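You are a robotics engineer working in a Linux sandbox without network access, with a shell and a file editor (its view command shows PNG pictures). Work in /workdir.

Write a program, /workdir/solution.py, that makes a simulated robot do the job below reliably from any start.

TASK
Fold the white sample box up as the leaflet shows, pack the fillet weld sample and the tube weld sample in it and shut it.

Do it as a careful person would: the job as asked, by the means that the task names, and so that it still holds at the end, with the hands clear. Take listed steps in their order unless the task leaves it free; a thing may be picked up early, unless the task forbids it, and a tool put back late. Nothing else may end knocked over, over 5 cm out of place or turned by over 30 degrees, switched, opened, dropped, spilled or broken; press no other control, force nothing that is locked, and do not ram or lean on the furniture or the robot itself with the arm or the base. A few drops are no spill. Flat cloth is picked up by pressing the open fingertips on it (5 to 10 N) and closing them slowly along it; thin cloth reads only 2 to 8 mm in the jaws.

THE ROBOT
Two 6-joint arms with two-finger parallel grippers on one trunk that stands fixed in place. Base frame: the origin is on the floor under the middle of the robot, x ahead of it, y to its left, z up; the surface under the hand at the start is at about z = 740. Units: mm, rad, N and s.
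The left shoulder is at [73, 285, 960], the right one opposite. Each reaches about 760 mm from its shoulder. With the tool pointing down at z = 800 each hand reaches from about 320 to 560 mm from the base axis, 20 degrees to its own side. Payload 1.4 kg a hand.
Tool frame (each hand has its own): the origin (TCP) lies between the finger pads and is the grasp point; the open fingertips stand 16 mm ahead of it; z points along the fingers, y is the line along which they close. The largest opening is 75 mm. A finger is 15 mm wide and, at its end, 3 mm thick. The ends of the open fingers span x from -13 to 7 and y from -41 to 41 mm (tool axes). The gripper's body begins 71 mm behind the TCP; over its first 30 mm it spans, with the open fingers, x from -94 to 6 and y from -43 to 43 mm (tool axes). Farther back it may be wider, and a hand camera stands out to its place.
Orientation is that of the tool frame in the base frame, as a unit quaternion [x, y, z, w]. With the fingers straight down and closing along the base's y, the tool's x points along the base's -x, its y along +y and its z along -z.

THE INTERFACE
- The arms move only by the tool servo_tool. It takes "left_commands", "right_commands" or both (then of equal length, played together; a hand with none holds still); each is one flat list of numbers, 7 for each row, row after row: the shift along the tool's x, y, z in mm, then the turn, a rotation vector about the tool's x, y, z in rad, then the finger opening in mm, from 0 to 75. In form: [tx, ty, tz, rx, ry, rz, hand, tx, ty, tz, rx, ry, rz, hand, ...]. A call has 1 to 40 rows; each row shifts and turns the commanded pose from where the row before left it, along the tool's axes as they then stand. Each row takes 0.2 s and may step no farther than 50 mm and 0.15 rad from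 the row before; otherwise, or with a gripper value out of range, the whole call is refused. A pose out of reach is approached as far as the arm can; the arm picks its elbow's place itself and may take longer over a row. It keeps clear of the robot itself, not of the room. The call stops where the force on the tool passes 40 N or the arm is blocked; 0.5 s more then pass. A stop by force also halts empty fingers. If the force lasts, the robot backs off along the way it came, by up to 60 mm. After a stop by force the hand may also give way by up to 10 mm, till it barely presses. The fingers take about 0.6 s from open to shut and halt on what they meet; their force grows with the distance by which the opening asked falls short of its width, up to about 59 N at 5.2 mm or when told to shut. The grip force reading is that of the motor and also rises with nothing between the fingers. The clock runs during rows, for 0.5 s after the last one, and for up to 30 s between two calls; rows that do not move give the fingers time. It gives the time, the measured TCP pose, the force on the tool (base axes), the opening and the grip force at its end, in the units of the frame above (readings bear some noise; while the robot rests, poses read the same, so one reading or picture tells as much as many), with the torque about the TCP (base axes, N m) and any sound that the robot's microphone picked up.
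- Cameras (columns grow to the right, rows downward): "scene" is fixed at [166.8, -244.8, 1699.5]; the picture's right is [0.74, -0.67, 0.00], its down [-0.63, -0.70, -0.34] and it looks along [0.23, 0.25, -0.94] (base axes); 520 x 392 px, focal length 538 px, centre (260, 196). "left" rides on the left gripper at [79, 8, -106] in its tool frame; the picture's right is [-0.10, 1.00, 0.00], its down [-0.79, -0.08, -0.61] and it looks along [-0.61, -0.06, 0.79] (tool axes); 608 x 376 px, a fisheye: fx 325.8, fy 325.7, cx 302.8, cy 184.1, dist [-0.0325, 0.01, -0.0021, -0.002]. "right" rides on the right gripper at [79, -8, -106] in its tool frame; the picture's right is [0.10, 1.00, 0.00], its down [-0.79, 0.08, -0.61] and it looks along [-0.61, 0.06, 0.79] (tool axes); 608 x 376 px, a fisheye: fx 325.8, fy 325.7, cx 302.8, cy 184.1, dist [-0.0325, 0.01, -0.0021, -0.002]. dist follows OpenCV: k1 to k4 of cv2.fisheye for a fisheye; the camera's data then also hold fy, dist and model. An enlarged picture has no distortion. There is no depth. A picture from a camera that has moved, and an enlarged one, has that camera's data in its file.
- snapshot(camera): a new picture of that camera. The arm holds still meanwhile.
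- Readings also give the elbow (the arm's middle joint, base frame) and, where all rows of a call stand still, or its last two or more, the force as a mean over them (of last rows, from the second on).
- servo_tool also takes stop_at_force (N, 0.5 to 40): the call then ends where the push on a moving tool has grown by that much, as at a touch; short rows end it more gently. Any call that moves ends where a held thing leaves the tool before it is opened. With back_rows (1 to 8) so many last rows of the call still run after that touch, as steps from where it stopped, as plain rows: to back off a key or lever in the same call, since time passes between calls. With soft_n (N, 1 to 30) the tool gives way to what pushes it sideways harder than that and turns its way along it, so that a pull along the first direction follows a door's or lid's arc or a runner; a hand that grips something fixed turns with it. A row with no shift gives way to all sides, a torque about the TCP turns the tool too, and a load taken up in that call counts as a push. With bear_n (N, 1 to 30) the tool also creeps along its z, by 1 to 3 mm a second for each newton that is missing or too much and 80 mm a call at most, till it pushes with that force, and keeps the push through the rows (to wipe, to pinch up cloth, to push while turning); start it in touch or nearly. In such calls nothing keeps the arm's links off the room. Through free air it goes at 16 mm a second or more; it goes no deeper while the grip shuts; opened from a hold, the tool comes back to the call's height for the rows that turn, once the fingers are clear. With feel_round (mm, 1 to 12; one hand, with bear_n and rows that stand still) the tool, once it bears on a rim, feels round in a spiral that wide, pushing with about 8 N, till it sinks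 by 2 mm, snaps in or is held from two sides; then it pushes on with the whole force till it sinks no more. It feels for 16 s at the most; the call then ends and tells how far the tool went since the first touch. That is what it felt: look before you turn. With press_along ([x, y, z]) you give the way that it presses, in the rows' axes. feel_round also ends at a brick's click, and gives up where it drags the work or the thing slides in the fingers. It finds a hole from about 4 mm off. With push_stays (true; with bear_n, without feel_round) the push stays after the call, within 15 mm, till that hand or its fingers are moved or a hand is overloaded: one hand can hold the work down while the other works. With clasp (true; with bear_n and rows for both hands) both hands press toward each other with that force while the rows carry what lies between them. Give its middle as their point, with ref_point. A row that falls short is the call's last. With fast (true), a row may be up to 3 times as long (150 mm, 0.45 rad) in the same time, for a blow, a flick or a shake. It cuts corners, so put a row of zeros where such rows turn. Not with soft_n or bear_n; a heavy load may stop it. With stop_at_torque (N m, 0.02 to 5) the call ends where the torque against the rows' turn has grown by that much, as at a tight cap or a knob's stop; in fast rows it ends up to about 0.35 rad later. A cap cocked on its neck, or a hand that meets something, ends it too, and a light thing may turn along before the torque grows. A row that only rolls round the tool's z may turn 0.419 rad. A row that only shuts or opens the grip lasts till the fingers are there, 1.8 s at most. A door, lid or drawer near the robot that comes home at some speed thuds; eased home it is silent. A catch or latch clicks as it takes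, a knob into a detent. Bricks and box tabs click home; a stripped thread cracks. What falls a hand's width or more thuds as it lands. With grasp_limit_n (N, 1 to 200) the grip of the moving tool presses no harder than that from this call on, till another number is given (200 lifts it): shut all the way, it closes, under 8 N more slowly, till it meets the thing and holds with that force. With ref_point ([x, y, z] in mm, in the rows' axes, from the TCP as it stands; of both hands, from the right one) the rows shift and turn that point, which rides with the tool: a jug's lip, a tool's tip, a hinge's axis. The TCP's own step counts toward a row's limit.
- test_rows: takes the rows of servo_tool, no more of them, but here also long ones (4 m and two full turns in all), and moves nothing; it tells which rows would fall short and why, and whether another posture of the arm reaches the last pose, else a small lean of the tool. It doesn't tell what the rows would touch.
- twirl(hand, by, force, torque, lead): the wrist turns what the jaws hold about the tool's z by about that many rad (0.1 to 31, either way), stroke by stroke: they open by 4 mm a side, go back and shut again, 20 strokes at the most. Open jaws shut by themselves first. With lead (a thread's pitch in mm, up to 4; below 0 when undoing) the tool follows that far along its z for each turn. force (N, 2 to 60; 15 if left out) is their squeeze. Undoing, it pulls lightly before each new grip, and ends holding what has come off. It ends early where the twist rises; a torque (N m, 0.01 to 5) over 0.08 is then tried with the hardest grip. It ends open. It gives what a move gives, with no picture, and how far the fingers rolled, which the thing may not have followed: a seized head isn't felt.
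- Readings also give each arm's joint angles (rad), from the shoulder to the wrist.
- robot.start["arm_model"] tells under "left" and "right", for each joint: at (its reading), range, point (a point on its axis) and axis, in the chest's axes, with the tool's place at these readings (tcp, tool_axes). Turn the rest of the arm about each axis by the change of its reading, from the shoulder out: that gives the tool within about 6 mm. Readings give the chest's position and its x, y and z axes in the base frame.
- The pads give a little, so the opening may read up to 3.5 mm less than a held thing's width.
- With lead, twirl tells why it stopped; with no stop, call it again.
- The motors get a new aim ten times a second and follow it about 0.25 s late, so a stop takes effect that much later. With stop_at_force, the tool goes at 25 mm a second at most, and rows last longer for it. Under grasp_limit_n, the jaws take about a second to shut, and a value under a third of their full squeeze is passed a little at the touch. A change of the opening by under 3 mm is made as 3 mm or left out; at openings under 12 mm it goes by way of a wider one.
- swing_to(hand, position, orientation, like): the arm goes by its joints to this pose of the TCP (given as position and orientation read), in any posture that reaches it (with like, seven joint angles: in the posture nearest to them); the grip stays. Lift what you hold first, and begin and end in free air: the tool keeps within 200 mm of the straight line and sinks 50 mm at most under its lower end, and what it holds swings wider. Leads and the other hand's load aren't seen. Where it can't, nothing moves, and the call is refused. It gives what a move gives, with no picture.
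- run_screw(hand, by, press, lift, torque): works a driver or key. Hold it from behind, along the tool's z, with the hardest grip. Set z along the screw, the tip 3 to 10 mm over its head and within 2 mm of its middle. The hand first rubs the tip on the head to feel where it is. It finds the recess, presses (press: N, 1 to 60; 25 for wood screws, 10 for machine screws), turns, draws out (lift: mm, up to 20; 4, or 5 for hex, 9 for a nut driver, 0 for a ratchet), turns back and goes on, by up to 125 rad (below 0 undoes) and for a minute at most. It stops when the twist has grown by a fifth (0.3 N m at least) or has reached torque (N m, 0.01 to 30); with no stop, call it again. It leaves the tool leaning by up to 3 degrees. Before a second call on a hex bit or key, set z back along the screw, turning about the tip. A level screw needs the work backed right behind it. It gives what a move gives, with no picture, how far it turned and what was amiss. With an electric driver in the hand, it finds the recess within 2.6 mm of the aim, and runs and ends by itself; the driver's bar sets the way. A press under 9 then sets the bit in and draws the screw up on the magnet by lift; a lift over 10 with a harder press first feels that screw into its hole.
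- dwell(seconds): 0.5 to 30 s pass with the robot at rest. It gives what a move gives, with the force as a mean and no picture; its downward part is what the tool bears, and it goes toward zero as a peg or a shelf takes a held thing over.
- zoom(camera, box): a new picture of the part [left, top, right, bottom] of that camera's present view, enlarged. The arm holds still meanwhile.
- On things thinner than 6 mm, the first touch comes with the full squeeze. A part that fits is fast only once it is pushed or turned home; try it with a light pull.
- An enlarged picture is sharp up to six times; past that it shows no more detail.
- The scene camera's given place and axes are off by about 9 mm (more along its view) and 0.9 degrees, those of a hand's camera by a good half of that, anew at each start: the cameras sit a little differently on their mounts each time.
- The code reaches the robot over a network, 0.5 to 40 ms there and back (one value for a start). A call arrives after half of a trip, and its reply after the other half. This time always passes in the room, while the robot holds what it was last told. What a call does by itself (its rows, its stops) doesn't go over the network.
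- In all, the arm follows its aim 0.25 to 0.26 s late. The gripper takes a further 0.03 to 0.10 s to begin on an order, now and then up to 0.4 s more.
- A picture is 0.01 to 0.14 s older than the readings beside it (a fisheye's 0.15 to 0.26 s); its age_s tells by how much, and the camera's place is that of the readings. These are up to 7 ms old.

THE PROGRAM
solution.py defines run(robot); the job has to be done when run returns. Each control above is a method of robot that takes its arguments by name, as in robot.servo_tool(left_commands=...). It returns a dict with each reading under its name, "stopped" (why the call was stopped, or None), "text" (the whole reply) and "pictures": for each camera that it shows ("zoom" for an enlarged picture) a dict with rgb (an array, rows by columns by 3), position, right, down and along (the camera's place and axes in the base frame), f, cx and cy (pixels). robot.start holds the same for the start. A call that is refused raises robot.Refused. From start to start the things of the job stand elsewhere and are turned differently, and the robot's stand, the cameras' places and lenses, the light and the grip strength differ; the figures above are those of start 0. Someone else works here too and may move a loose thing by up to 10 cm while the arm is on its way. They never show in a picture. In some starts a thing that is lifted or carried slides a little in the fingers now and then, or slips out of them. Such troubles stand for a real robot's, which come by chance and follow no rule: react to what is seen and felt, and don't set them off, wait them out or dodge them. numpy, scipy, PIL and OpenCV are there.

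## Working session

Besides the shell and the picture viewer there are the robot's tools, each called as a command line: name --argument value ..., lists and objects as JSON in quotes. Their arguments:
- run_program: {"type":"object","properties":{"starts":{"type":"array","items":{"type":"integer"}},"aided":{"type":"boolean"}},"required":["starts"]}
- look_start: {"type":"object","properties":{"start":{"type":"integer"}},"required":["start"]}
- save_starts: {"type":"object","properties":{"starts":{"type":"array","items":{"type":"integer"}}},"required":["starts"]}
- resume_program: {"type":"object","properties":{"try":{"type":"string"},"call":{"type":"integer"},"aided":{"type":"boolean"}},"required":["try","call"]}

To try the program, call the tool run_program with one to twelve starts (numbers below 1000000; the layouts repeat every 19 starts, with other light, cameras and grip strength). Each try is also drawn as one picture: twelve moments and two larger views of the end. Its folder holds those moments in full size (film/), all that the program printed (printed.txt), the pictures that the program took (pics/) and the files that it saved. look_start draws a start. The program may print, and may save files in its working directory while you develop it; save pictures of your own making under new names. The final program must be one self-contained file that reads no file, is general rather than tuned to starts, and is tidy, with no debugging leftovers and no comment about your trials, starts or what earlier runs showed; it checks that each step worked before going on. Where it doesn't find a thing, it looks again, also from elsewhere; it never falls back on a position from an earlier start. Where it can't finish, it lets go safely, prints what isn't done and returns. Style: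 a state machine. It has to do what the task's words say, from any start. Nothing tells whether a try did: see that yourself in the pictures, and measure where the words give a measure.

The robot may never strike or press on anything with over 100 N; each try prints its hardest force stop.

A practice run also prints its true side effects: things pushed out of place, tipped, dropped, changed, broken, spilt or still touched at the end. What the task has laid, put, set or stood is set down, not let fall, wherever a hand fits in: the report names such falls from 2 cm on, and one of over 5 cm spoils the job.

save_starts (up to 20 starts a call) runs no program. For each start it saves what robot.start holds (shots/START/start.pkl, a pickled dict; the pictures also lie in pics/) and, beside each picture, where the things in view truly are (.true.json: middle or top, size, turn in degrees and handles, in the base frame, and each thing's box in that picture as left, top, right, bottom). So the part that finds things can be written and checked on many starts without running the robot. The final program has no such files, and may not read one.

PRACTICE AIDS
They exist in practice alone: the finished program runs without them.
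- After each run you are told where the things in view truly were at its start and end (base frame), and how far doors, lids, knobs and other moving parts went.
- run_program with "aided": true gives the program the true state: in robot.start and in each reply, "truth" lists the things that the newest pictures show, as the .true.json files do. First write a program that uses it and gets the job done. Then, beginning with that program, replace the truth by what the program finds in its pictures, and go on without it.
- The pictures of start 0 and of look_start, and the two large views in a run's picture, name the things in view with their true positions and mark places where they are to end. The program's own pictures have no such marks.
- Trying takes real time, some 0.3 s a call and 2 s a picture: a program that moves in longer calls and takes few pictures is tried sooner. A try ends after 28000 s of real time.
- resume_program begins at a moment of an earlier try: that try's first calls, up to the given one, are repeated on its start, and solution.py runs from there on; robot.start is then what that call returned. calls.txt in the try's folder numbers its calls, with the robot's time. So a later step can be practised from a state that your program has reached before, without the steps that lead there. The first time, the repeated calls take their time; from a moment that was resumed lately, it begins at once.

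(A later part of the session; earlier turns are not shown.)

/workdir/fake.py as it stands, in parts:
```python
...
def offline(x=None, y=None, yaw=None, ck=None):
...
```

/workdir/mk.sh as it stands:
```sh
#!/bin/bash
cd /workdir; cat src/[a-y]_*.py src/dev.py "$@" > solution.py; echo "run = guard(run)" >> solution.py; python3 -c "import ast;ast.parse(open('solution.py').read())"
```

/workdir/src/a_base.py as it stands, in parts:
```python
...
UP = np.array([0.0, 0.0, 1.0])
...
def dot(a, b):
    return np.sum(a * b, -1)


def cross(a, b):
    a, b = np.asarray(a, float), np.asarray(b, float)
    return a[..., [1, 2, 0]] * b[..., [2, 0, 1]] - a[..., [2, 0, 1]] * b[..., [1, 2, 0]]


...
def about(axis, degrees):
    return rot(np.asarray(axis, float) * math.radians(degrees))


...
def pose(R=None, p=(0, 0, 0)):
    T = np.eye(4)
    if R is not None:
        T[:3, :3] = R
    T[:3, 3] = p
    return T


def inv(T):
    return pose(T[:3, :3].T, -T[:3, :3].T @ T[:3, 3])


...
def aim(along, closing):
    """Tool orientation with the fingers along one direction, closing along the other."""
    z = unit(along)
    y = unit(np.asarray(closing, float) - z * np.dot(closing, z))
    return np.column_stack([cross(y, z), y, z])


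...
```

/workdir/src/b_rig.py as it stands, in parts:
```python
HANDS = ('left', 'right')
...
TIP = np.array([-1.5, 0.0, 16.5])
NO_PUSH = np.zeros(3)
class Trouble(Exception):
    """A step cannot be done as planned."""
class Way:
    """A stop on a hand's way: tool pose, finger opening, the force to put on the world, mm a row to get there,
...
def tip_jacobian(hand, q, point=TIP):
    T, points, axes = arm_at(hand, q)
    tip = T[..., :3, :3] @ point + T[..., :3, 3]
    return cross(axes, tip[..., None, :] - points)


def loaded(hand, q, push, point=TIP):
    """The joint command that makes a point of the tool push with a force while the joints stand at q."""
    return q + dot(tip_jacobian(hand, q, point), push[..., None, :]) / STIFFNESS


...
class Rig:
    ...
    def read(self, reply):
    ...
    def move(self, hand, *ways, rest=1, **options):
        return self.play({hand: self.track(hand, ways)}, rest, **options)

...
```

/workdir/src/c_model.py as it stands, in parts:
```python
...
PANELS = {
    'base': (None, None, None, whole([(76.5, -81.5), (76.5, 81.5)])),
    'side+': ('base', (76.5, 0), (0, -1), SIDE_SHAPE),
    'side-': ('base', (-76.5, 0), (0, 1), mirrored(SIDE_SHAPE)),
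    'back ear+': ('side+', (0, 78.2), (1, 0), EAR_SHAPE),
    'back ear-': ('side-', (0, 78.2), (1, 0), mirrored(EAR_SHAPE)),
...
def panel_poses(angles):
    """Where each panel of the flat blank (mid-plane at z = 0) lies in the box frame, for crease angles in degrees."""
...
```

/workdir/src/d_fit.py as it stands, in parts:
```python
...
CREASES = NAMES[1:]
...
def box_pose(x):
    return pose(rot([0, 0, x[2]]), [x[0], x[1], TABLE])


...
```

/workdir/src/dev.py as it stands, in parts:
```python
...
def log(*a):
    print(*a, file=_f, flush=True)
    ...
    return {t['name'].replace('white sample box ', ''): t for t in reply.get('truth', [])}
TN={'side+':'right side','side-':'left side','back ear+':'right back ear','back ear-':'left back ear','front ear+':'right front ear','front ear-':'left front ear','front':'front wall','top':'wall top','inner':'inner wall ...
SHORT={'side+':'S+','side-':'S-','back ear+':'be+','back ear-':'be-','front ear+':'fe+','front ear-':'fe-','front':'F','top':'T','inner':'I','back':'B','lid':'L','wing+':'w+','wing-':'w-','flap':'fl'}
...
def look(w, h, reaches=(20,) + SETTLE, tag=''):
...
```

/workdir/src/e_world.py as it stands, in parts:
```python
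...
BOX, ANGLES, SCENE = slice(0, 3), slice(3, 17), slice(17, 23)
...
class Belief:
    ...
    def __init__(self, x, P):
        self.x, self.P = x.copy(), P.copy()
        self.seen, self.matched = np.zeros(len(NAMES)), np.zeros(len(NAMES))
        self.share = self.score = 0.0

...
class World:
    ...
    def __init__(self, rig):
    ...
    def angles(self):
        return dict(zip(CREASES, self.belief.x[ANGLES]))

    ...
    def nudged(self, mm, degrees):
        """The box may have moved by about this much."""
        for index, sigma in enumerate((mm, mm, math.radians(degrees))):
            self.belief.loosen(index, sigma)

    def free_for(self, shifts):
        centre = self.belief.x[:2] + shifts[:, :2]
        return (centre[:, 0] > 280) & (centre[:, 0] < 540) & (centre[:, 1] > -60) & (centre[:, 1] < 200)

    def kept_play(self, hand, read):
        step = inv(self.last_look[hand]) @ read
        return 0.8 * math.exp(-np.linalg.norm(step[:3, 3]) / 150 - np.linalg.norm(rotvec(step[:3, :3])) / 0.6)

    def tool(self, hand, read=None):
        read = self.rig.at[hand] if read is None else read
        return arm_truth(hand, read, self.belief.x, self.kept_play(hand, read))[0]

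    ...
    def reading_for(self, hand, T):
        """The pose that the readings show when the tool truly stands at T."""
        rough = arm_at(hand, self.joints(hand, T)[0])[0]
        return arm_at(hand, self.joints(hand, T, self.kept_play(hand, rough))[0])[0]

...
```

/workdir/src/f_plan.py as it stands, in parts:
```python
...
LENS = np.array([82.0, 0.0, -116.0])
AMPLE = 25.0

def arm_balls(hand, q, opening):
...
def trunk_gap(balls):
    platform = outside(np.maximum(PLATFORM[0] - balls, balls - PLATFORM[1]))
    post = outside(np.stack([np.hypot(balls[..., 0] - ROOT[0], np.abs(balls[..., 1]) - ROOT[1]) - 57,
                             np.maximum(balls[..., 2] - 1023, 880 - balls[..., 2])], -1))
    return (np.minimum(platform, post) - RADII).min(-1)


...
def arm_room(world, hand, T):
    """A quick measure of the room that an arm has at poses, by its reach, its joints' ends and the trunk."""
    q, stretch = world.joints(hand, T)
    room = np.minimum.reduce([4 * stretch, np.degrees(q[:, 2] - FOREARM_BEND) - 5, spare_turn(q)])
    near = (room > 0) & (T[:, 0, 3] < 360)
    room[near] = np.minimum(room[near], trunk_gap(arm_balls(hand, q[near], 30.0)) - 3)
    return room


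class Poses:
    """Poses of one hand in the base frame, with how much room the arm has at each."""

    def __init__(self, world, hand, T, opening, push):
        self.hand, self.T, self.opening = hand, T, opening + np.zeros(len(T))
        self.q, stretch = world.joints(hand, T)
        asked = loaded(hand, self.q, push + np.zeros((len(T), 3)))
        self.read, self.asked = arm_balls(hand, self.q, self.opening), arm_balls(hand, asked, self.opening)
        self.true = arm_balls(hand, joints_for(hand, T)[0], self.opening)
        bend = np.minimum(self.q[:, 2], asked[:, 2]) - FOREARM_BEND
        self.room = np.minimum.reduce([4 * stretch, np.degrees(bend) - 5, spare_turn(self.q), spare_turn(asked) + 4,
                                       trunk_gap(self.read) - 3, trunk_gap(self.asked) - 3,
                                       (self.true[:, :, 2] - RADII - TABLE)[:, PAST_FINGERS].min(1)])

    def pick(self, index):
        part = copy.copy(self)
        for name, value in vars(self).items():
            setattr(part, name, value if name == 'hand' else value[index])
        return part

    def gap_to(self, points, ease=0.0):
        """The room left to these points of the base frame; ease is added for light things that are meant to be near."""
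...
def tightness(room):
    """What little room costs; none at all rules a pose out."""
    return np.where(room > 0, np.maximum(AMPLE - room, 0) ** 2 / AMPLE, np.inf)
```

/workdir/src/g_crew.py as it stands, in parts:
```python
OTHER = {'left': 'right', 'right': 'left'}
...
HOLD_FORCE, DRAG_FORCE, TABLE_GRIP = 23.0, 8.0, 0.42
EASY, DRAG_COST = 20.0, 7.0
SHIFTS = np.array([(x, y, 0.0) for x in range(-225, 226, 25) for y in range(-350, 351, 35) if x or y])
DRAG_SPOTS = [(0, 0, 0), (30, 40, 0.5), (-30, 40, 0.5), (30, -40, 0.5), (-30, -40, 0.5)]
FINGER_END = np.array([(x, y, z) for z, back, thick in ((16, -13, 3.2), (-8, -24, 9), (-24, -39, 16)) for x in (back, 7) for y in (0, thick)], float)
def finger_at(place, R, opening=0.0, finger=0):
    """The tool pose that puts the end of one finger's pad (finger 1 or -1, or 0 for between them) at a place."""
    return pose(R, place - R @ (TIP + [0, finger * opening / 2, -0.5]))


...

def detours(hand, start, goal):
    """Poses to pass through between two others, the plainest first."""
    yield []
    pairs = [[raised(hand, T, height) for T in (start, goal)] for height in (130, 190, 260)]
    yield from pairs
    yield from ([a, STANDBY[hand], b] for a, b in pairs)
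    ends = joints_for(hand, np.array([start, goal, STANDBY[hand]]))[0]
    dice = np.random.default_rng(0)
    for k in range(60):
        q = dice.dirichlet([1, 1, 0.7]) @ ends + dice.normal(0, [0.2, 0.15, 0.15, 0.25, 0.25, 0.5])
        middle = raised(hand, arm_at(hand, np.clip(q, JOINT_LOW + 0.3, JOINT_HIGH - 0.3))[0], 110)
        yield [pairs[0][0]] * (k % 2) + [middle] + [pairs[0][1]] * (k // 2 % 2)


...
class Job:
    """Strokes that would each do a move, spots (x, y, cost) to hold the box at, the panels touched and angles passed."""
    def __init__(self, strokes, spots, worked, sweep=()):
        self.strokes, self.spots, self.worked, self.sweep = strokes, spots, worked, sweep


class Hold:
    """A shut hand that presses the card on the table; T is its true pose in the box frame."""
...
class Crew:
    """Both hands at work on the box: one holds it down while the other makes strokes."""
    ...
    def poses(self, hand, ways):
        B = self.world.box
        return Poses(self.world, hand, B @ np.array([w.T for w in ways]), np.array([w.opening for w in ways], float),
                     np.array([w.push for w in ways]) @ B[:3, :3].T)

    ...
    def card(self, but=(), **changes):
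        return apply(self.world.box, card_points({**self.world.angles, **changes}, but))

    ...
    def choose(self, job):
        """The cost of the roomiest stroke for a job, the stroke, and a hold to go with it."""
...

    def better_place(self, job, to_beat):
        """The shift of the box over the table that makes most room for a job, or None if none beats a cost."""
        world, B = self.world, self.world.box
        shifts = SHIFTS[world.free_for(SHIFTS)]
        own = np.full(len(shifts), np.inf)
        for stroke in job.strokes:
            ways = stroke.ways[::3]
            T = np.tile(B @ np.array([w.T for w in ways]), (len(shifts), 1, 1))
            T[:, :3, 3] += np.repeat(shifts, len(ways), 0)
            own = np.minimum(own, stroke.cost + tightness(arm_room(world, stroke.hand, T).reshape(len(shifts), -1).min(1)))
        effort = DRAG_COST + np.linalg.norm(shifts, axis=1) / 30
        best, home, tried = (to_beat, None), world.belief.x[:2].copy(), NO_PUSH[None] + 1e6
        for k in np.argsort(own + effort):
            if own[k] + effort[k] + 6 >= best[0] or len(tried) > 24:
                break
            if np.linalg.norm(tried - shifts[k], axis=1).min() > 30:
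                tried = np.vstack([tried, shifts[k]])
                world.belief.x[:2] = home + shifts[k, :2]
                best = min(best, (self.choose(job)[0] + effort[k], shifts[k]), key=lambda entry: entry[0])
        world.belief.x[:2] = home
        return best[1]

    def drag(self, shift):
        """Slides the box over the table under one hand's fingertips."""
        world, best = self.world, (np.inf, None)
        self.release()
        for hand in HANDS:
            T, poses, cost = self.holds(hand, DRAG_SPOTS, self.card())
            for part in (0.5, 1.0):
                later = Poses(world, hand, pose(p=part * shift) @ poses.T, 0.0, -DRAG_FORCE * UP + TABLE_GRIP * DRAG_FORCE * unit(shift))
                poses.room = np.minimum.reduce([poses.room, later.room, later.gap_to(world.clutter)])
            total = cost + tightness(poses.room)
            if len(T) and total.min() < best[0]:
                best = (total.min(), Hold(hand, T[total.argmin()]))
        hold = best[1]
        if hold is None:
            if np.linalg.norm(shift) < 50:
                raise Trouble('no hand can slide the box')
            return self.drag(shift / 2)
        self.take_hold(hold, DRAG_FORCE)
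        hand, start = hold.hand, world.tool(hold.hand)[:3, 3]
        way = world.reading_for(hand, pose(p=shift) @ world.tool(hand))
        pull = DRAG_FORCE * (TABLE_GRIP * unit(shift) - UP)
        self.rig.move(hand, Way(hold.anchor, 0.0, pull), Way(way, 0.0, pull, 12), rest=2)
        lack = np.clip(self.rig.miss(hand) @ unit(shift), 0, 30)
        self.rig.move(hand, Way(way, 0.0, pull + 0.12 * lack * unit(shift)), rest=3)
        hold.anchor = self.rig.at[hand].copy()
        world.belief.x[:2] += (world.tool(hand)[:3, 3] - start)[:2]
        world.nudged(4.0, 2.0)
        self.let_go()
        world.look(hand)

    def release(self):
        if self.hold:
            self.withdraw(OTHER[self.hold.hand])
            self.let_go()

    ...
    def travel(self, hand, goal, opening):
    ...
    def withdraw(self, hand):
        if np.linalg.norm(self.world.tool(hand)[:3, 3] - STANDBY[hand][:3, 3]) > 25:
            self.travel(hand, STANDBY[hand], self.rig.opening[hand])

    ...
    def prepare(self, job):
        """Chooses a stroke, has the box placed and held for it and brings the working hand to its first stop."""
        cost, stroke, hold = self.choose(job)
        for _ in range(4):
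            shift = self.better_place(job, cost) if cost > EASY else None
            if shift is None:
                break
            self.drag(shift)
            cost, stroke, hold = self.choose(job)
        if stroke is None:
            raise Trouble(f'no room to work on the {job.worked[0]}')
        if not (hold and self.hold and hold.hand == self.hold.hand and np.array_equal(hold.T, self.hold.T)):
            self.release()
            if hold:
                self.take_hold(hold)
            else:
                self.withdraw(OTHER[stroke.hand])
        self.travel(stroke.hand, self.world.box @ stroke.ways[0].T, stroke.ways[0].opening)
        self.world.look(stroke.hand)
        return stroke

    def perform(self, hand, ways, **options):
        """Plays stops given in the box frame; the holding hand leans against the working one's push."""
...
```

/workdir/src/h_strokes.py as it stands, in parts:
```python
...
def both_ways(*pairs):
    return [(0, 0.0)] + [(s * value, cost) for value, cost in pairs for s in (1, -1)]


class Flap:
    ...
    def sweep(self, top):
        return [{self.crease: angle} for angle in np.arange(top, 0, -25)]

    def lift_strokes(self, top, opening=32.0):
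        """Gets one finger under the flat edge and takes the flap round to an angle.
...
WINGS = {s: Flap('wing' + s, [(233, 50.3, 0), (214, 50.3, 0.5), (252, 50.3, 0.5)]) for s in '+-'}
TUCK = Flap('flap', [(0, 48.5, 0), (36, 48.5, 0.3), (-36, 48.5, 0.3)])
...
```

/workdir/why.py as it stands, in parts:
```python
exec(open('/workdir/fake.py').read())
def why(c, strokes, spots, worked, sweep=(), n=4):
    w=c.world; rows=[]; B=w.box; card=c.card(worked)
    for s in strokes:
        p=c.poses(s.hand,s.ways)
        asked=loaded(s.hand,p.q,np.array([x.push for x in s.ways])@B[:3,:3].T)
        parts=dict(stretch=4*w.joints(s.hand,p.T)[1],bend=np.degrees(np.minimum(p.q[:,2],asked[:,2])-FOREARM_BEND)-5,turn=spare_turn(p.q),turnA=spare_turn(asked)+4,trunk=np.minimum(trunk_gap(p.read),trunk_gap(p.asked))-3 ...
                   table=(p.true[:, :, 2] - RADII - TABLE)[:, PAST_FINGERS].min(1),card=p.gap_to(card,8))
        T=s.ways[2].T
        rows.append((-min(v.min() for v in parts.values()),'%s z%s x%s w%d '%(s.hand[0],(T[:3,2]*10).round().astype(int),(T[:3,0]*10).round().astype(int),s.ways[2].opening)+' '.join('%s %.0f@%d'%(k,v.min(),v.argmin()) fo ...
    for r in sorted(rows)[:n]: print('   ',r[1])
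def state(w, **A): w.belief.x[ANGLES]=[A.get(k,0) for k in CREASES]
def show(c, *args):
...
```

```bash
cd /workdir
python3 - <<'E'
s=open('src/f_plan.py').read()
s=s.replace("trunk_gap(arm_balls(hand, q[near], 30.0)) - 3)","trunk_gap(arm_balls(hand, q[near], 30.0)) - TRUNK_MARGIN)")
s=s.replace("trunk_gap(self.read) - 3, trunk_gap(self.asked) - 3,","np.minimum(trunk_gap(self.read), trunk_gap(self.asked)) - TRUNK_MARGIN,")
s=s.replace("AMPLE = 25.0","AMPLE, TRUNK_MARGIN = 25.0, 12.0")
s=s.replace("def __init__(self, world, hand, T, opening, push):","def __init__(self, world, hand, T, opening, push, point=TIP):")
s=s.replace("asked = loaded(hand, self.q, push + np.zeros((len(T), 3)))","asked = loaded(hand, self.q, push + np.zeros((len(T), 3)), point)")
open('src/f_plan.py','w').write(s)
s=open('src/b_rig.py').read()
s=s.replace("tip = T[..., :3, :3] @ point + T[..., :3, 3]","tip = dot(T[..., :3, :3], point[..., None, :]) + T[..., :3, 3]")
open('src/b_rig.py','w').write(s)
s=open('src/e_world.py').read()
old=s[s.index("    def free_for"):s.index("    def kept_play")]
s=s.replace(old,'''    def free_for(self, places):
        return (places[:, 0] > 280) & (places[:, 0] < 540) & (places[:, 1] > -60) & (places[:, 1] < 200)

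''')
open('src/e_world.py','w').write(s)
s=open('src/g_crew.py').read()
s=s.replace("np.array([w.push for w in ways]) @ B[:3, :3].T)","np.array([w.push for w in ways]) @ B[:3, :3].T, np.array([w.point for w in ways]))")
s=s.replace("SHIFTS = np.array([(x, y, 0.0) for x in range(-225, 226, 25) for y in range(-350, 351, 35) if x or y])\n",
"PLACES = np.array([(x, y, math.radians(yaw)) for x in range(300, 501, 25) for y in range(-175, 246, 35) for yaw in range(-45, 46, 15)])\n")
old=s[s.index("    def better_place"):s.index("    def drag(self")]
new='''    def better_place(self, job, to_beat):
        """The place (x, y, turn) for the box that makes most room for a job, or None if none beats a cost."""
        world, home = self.world, self.world.belief.x[BOX].copy()
        places = PLACES if self.standing_walls() else PLACES[PLACES[:, 2] == 0] + [0, 0, home[2]]
        places = places[world.free_for(places)]
        boxes, own = np.array([box_pose(place) for place in places]).reshape(-1, 1, 4, 4), np.full(len(places), np.inf)
        for stroke in job.strokes:
            T = boxes @ np.array([w.T for w in stroke.ways[::3]])
            own = np.minimum(own, stroke.cost + tightness(arm_room(world, stroke.hand, T.reshape(-1, 4, 4)).reshape(T.shape[:2]).min(1)))
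        effort = DRAG_COST + remoteness(places, home) / 40
        hope = own + effort + (remoteness(places, job.place) / 15 if job.spots else 0)
        best, tried = (to_beat, None), np.array([home])
        for k in np.argsort(hope):
            if len(tried) > 16:
                break
            if own[k] + effort[k] + 6 * bool(job.spots) < best[0] and remoteness(tried, places[k]).min() > 40:
                tried = np.vstack([tried, places[k]])
                world.belief.x[BOX] = places[k]
                best = min(best, (self.choose(job)[0] + effort[k], places[k]), key=lambda entry: entry[0])
        world.belief.x[BOX] = home
        return best[1]

    def standing_walls(self):
        return [name for name in ('side+', 'side-', 'front') if self.world.angles[name] > 70]

    def shunt(self, place):
        """Slides and turns the box over the table by a standing wall."""
        world, home, best = self.world, self.world.belief.x[BOX].copy(), (np.inf, None, None)
        self.release()
        boxes = np.array([box_pose(x) for x in np.linspace(home, place, 2 + int(remoteness(place, home) / 25))])
        frames = panel_poses(world.angles)
        for wall, hand, finger, along, (slant, cost) in itertools.product(self.standing_walls(), HANDS, (1, -1), (0, 30, -30),
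                                                                          both_ways((14, 0.5), (28, 2.0))):
            point, axis = (np.array([*v, 0.0]) for v in PANELS[wall][1:3])
            out = cross(UP, axis)
            T = frames[wall] @ finger_at(point + 38 * out + along * axis + 3.3 * (wall == 'front') * UP, about(UP, slant) @ aim(-out, finger * UP))
            poses = Poses(world, hand, np.concatenate([boxes @ T, boxes[[0, -1]] @ pose(p=45 * UP) @ T]), 36.0, NO_PUSH)
            room = poses.room.min()
            if room > 0:
                room = min(room, poses.pick([0]).gap_to(self.card([wall] + ['top', 'inner', 'front ear+', 'front ear-'] * (wall == 'front')), 8)[0],
                           poses.gap_to(world.clutter).min())
            best = min(best, (cost + abs(along) / 60 + tightness(room), hand, T), key=lambda entry: entry[0])
        _, hand, T = best
        if hand is None:
            if remoteness(place, home) < 50:
                raise Trouble('no hand can move the box')
            return self.shunt((home + place) / 2)
        above = pose(p=45 * UP) @ T
        self.withdraw(OTHER[hand])
        self.travel(hand, world.box @ above, 36.0)
        world.look(hand)
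        self.perform(hand, [Way(T, 36.0, pace=12), Way(T, 0.0, pace=6)], rest=3)
        held = inv(world.tool(hand)) @ world.box
        self.rig.move(hand, *[Way(world.reading_for(hand, B @ inv(held)), 0.0, -UP, 14) for B in boxes[1:]], rest=2)
        B = world.tool(hand) @ held
        world.belief.x[BOX] = B[0, 3], B[1, 3], math.atan2(B[1, 0], B[0, 0])
        world.nudged(4.0, 2.0)
        self.perform(hand, [Way(T, 36.0, pace=6), Way(above, 36.0, pace=14)])
        world.look(hand)

'''
s=s.replace(old,new)
s=s.replace('''    def drag(self, shift):
        """Slides the box over the table under one hand's fingertips."""
        world, best = self.world, (np.inf, None)
''','''    def drag(self, place):
        """Slides the flat blank over the table under one hand's fingertips."""
        world, best = self.world, (np.inf, None)
        shift = (place - world.belief.x[BOX]) * [1, 1, 0]
''')
s=s.replace("return self.drag(shift / 2)","return self.drag(place - shift / 2)")
s=s.replace('''            shift = self.better_place(job, cost) if cost > EASY else None
            if shift is None:
                break
            self.drag(shift)
''','''            place = self.better_place(job, cost) if cost > EASY else None
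            if place is None:
                break
            self.shunt(place) if self.standing_walls() else self.drag(place)
''')
s=s.replace('''        self.strokes, self.spots, self.worked, self.sweep = strokes, spots, worked, sweep
''','''        self.strokes, self.spots, self.worked, self.sweep = strokes, spots, worked, sweep
        work = np.mean([stroke.ways[len(stroke.ways) // 2].T[:2, 3] for stroke in strokes], 0)
        self.place = np.array([*(BETWEEN_ARMS - (work + np.mean(spots, 0)[:2]) / 2), 0.0]) if spots else None
''')
s=s.replace('''def detours(''','''def remoteness(places, place):
    """How far the box's ends move between places, roughly."""
    return np.linalg.norm((places - place) * [1, 1, 170], axis=-1)


def detours(''')
s=s.replace("EASY, DRAG_COST = 20.0, 7.0","EASY, DRAG_COST = 20.0, 5.0\nBETWEEN_ARMS = np.array([380.0, 0.0])")
open('src/g_crew.py','w').write(s)
s=open('src/dev.py').read()
s+='''_shunt = Crew.shunt
def _s(self, place):
    log('SHUNT', place * [1, 1, 57.3]); _shunt(self, place); log('  ->', angles(self.rig.reply))
Crew.shunt = _s
'''
open('src/dev.py','w').write(s)
s=open('src/e_world.py').read()
s=s.replace("(places[:, 1] > -60)","(places[:, 1] > -200)")
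open('src/e_world.py','w').write(s)
E
cat > t19.py <<'E'
exec(open('/workdir/why.py').read())
c,w,rig=offline(ck='050/end'); state(w,**{'side+':89,'side-':89,'back ear+':78,'back ear-':78,'front ear+':90,'front ear-':90,'front':90,'top':90,'inner':90})
for sg,f in list(WINGS.items())+[('0',TUCK)]:
    k = 1 if sg == '+' else -1
    job=Job(f.lift_strokes(162), [(-k * x, y, (50 - x) / 30) for x in (20, 50) for y in (150, 190, 230, 280)] if sg!='0' else [(x, y, (y - 150) / 40) for x in (-35, 0, 35) for y in (150, 175, 200)], f.panels, f.sweep(162))
    cost=show(c,job)[0]; t=time.time(); p=c.better_place(job,cost); print(p if p is None else p*[1,1,57.3], '%.0fs'%(time.time()-t))
    if p is not None: t=time.time(); c.shunt(p); print('shunt %.0fs'%(time.time()-t), w.belief.x[:3]); show(c,job)
    w.belief.x[3+CREASES.index(f.crease)]=97
E
python3 t19.py
```

```text
inf NONE 0.2s
[ 350. -105.    0.] 14s
shunt 0s [ 350. -105.    0.]
7 l z[ -2   0 -10] x[ 2 10  0] hold [-50. 150.] z[  3   0 -10] x[  0 -10   0] 1.4s
inf NONE 0.0s
[ 400. -105.  -15.] 25s
shunt 0s [ 400.  -105.    -0.3]
8 l z[  2   0 -10] x[  2 -10   0] hold [ 20. 150.] z[  3   2 -10] x[-8 -5 -3] 1.2s
7 l z[  0  -2 -10] x[-10   2   0] hold [ 35. 150.] z[  3   2 -10] x[-10   0  -3] 0.6s
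None 1s
```

```bash
cd /workdir && python3 - <<'E'
import json,glob,collections
names=collections.Counter()
for i in range(19):
    th=json.load(open(glob.glob('shots/%d/pics/*scene.true.json'%i)[0]))
    th=th if isinstance(th,list) else th.get('things',th)
    for t in th:
        n=t['name']
        if not n.startswith('white sample box'): names[n]+=1
    if i==0:
        for t in th:
            if not t['name'].startswith('white sample box'): print(t)
    print(i,[(t['name'][:6],t['centre'][:2],t.get('yaw'),t.get('size')) for t in th if not t['name'].startswith('white sample box') and 'finial' not in t['name']])
print(names)
E
```

```text
{'name': 'fillet weld sample', 'centre': [330.0, -248.0, 749.0], 'size': [80.0, 40.0, 18.0], 'yaw': 37.0, 'tilt': 0, 'foot_top_z': [740.0, 758.0], 'box': [308, 299, 334, 343]}
{'name': 'tube weld sample', 'centre': [493.0, -227.0, 751.0], 'size': [90.0, 20.0, 20.0], 'yaw': -8.0, 'tilt': 1, 'foot_top_z': [740.0, 761.0]}
0 [('fillet', [330.0, -248.0], 37.0, [80.0, 40.0, 18.0]), ('tube w', [493.0, -227.0], -8.0, [90.0, 20.0, 20.0])]
1 [('fillet', [452.0, -250.0], 143.0, [80.0, 40.0, 18.0]), ('tube w', [317.0, -239.0], -115.0, [90.0, 20.0, 20.0])]
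2 [('fillet', [645.0, -259.0], -50.0, [80.0, 40.0, 18.0]), ('tube w', [253.0, -176.0], 91.0, [90.0, 20.0, 20.0])]
3 [('fillet', [671.0, 43.0], 39.0, [80.0, 40.0, 18.0]), ('tube w', [470.0, -90.0], 3.0, [90.0, 20.0, 20.0])]
4 [('fillet', [454.0, -66.0], -171.0, [80.0, 40.0, 18.0]), ('tube w', [575.0, -176.0], -52.0, [90.0, 20.0, 20.0])]
5 [('fillet', [575.0, -111.0], 61.0, [80.0, 40.0, 18.0]), ('tube w', [413.0, -221.0], 122.0, [90.0, 20.0, 20.0])]
6 [('fillet', [257.0, -386.0], -132.0, [80.0, 40.0, 18.0]), ('tube w', [350.0, -452.0], -60.0, [90.0, 20.0, 20.0]), ('leafle', [668.0, -362.0], -148.0, [420.0, 193.0, 265.0])]
7 [('fillet', [502.0, -119.0], -79.0, [80.0, 40.0, 18.0]), ('tube w', [623.0, -99.0], 14.0, [90.0, 20.0, 20.0])]
8 [('fillet', [326.0, -121.0], 7.0, [80.0, 40.0, 18.0]), ('tube w', [582.0, -92.0], -48.0, [90.0, 20.0, 20.0])]
9 [('fillet', [457.0, -309.0], 82.0, [80.0, 40.0, 18.0]), ('tube w', [314.0, -231.0], -67.0, [90.0, 20.0, 20.0])]
10 [('fillet', [399.0, -90.0], 151.0, [80.0, 40.0, 18.0]), ('tube w', [439.0, -203.0], -163.0, [90.0, 20.0, 20.0])]
11 [('fillet', [391.0, -262.0], -161.0, [80.0, 40.0, 18.0]), ('tube w', [490.0, -171.0], -103.0, [90.0, 20.0, 20.0])]
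12 [('fillet', [500.0, -217.0], 67.0, [80.0, 40.0, 18.0]), ('tube w', [545.0, -108.0], -10.0, [90.0, 20.0, 20.0])]
13 [('fillet', [539.0, -214.0], 129.0, [80.0, 40.0, 18.0]), ('tube w', [302.0, -114.0], 162.0, [90.0, 20.0, 20.0])]
14 [('fillet', [470.0, -144.0], 115.0, [80.0, 40.0, 18.0]), ('tube w', [522.0, -62.0], 93.0, [90.0, 20.0, 20.0])]
15 [('fillet', [362.0, -130.0], -110.0, [80.0, 40.0, 18.0]), ('tube w', [561.0, -171.0], 179.0, [90.0, 20.0, 20.0])]
16 [('fillet', [423.0, -137.0], 90.0, [80.0, 40.0, 18.0]), ('tube w', [556.0, -212.0], 86.0, [90.0, 20.0, 20.0])]
17 [('fillet', [578.0, -155.0], 5.0, [80.0, 40.0, 18.0]), ('tube w', [533.0, -257.0], -30.0, [90.0, 20.0, 20.0])]
18 [('fillet', [466.0, -269.0], -62.0, [80.0, 40.0, 18.0]), ('tube w', [259.0, -338.0], -129.0, [90.0, 20.0, 20.0])]
Counter({'fillet weld sample': 19, 'tube weld sample': 19, 'small ball finial': 9, 'large ball finial': 8, 'leaflet': 1})
```

```bash
cd /workdir; ls; wc -l src/*.py
```

```text
exp1.py
exp10.py
exp2.py
exp3.py
exp4.py
exp5.py
exp6.py
exp7.py
exp8.py
exp9.py
fake.py
geo.py
last.sh
mk.sh
mont.py
pics
rect.py
rect2.py
runs
shots
solution.py
src
start0
t1.py
t10.py
t11.py
t12.py
t13.py
t14.py
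t15.py
t16.py
t17.py
t18.py
t19.py
t2.py
t3.py
t4.py
t5.py
t6.py
t7.py
t8.py
t9.py
tmp
top.py
viz.py
why.py
  126 src/a_base.py
  161 src/b_rig.py
   88 src/c_model.py
  179 src/d_fit.py
  159 src/dev.py
  246 src/e_world.py
  120 src/f_plan.py
  359 src/g_crew.py
  164 src/h_strokes.py
 1602 total
```

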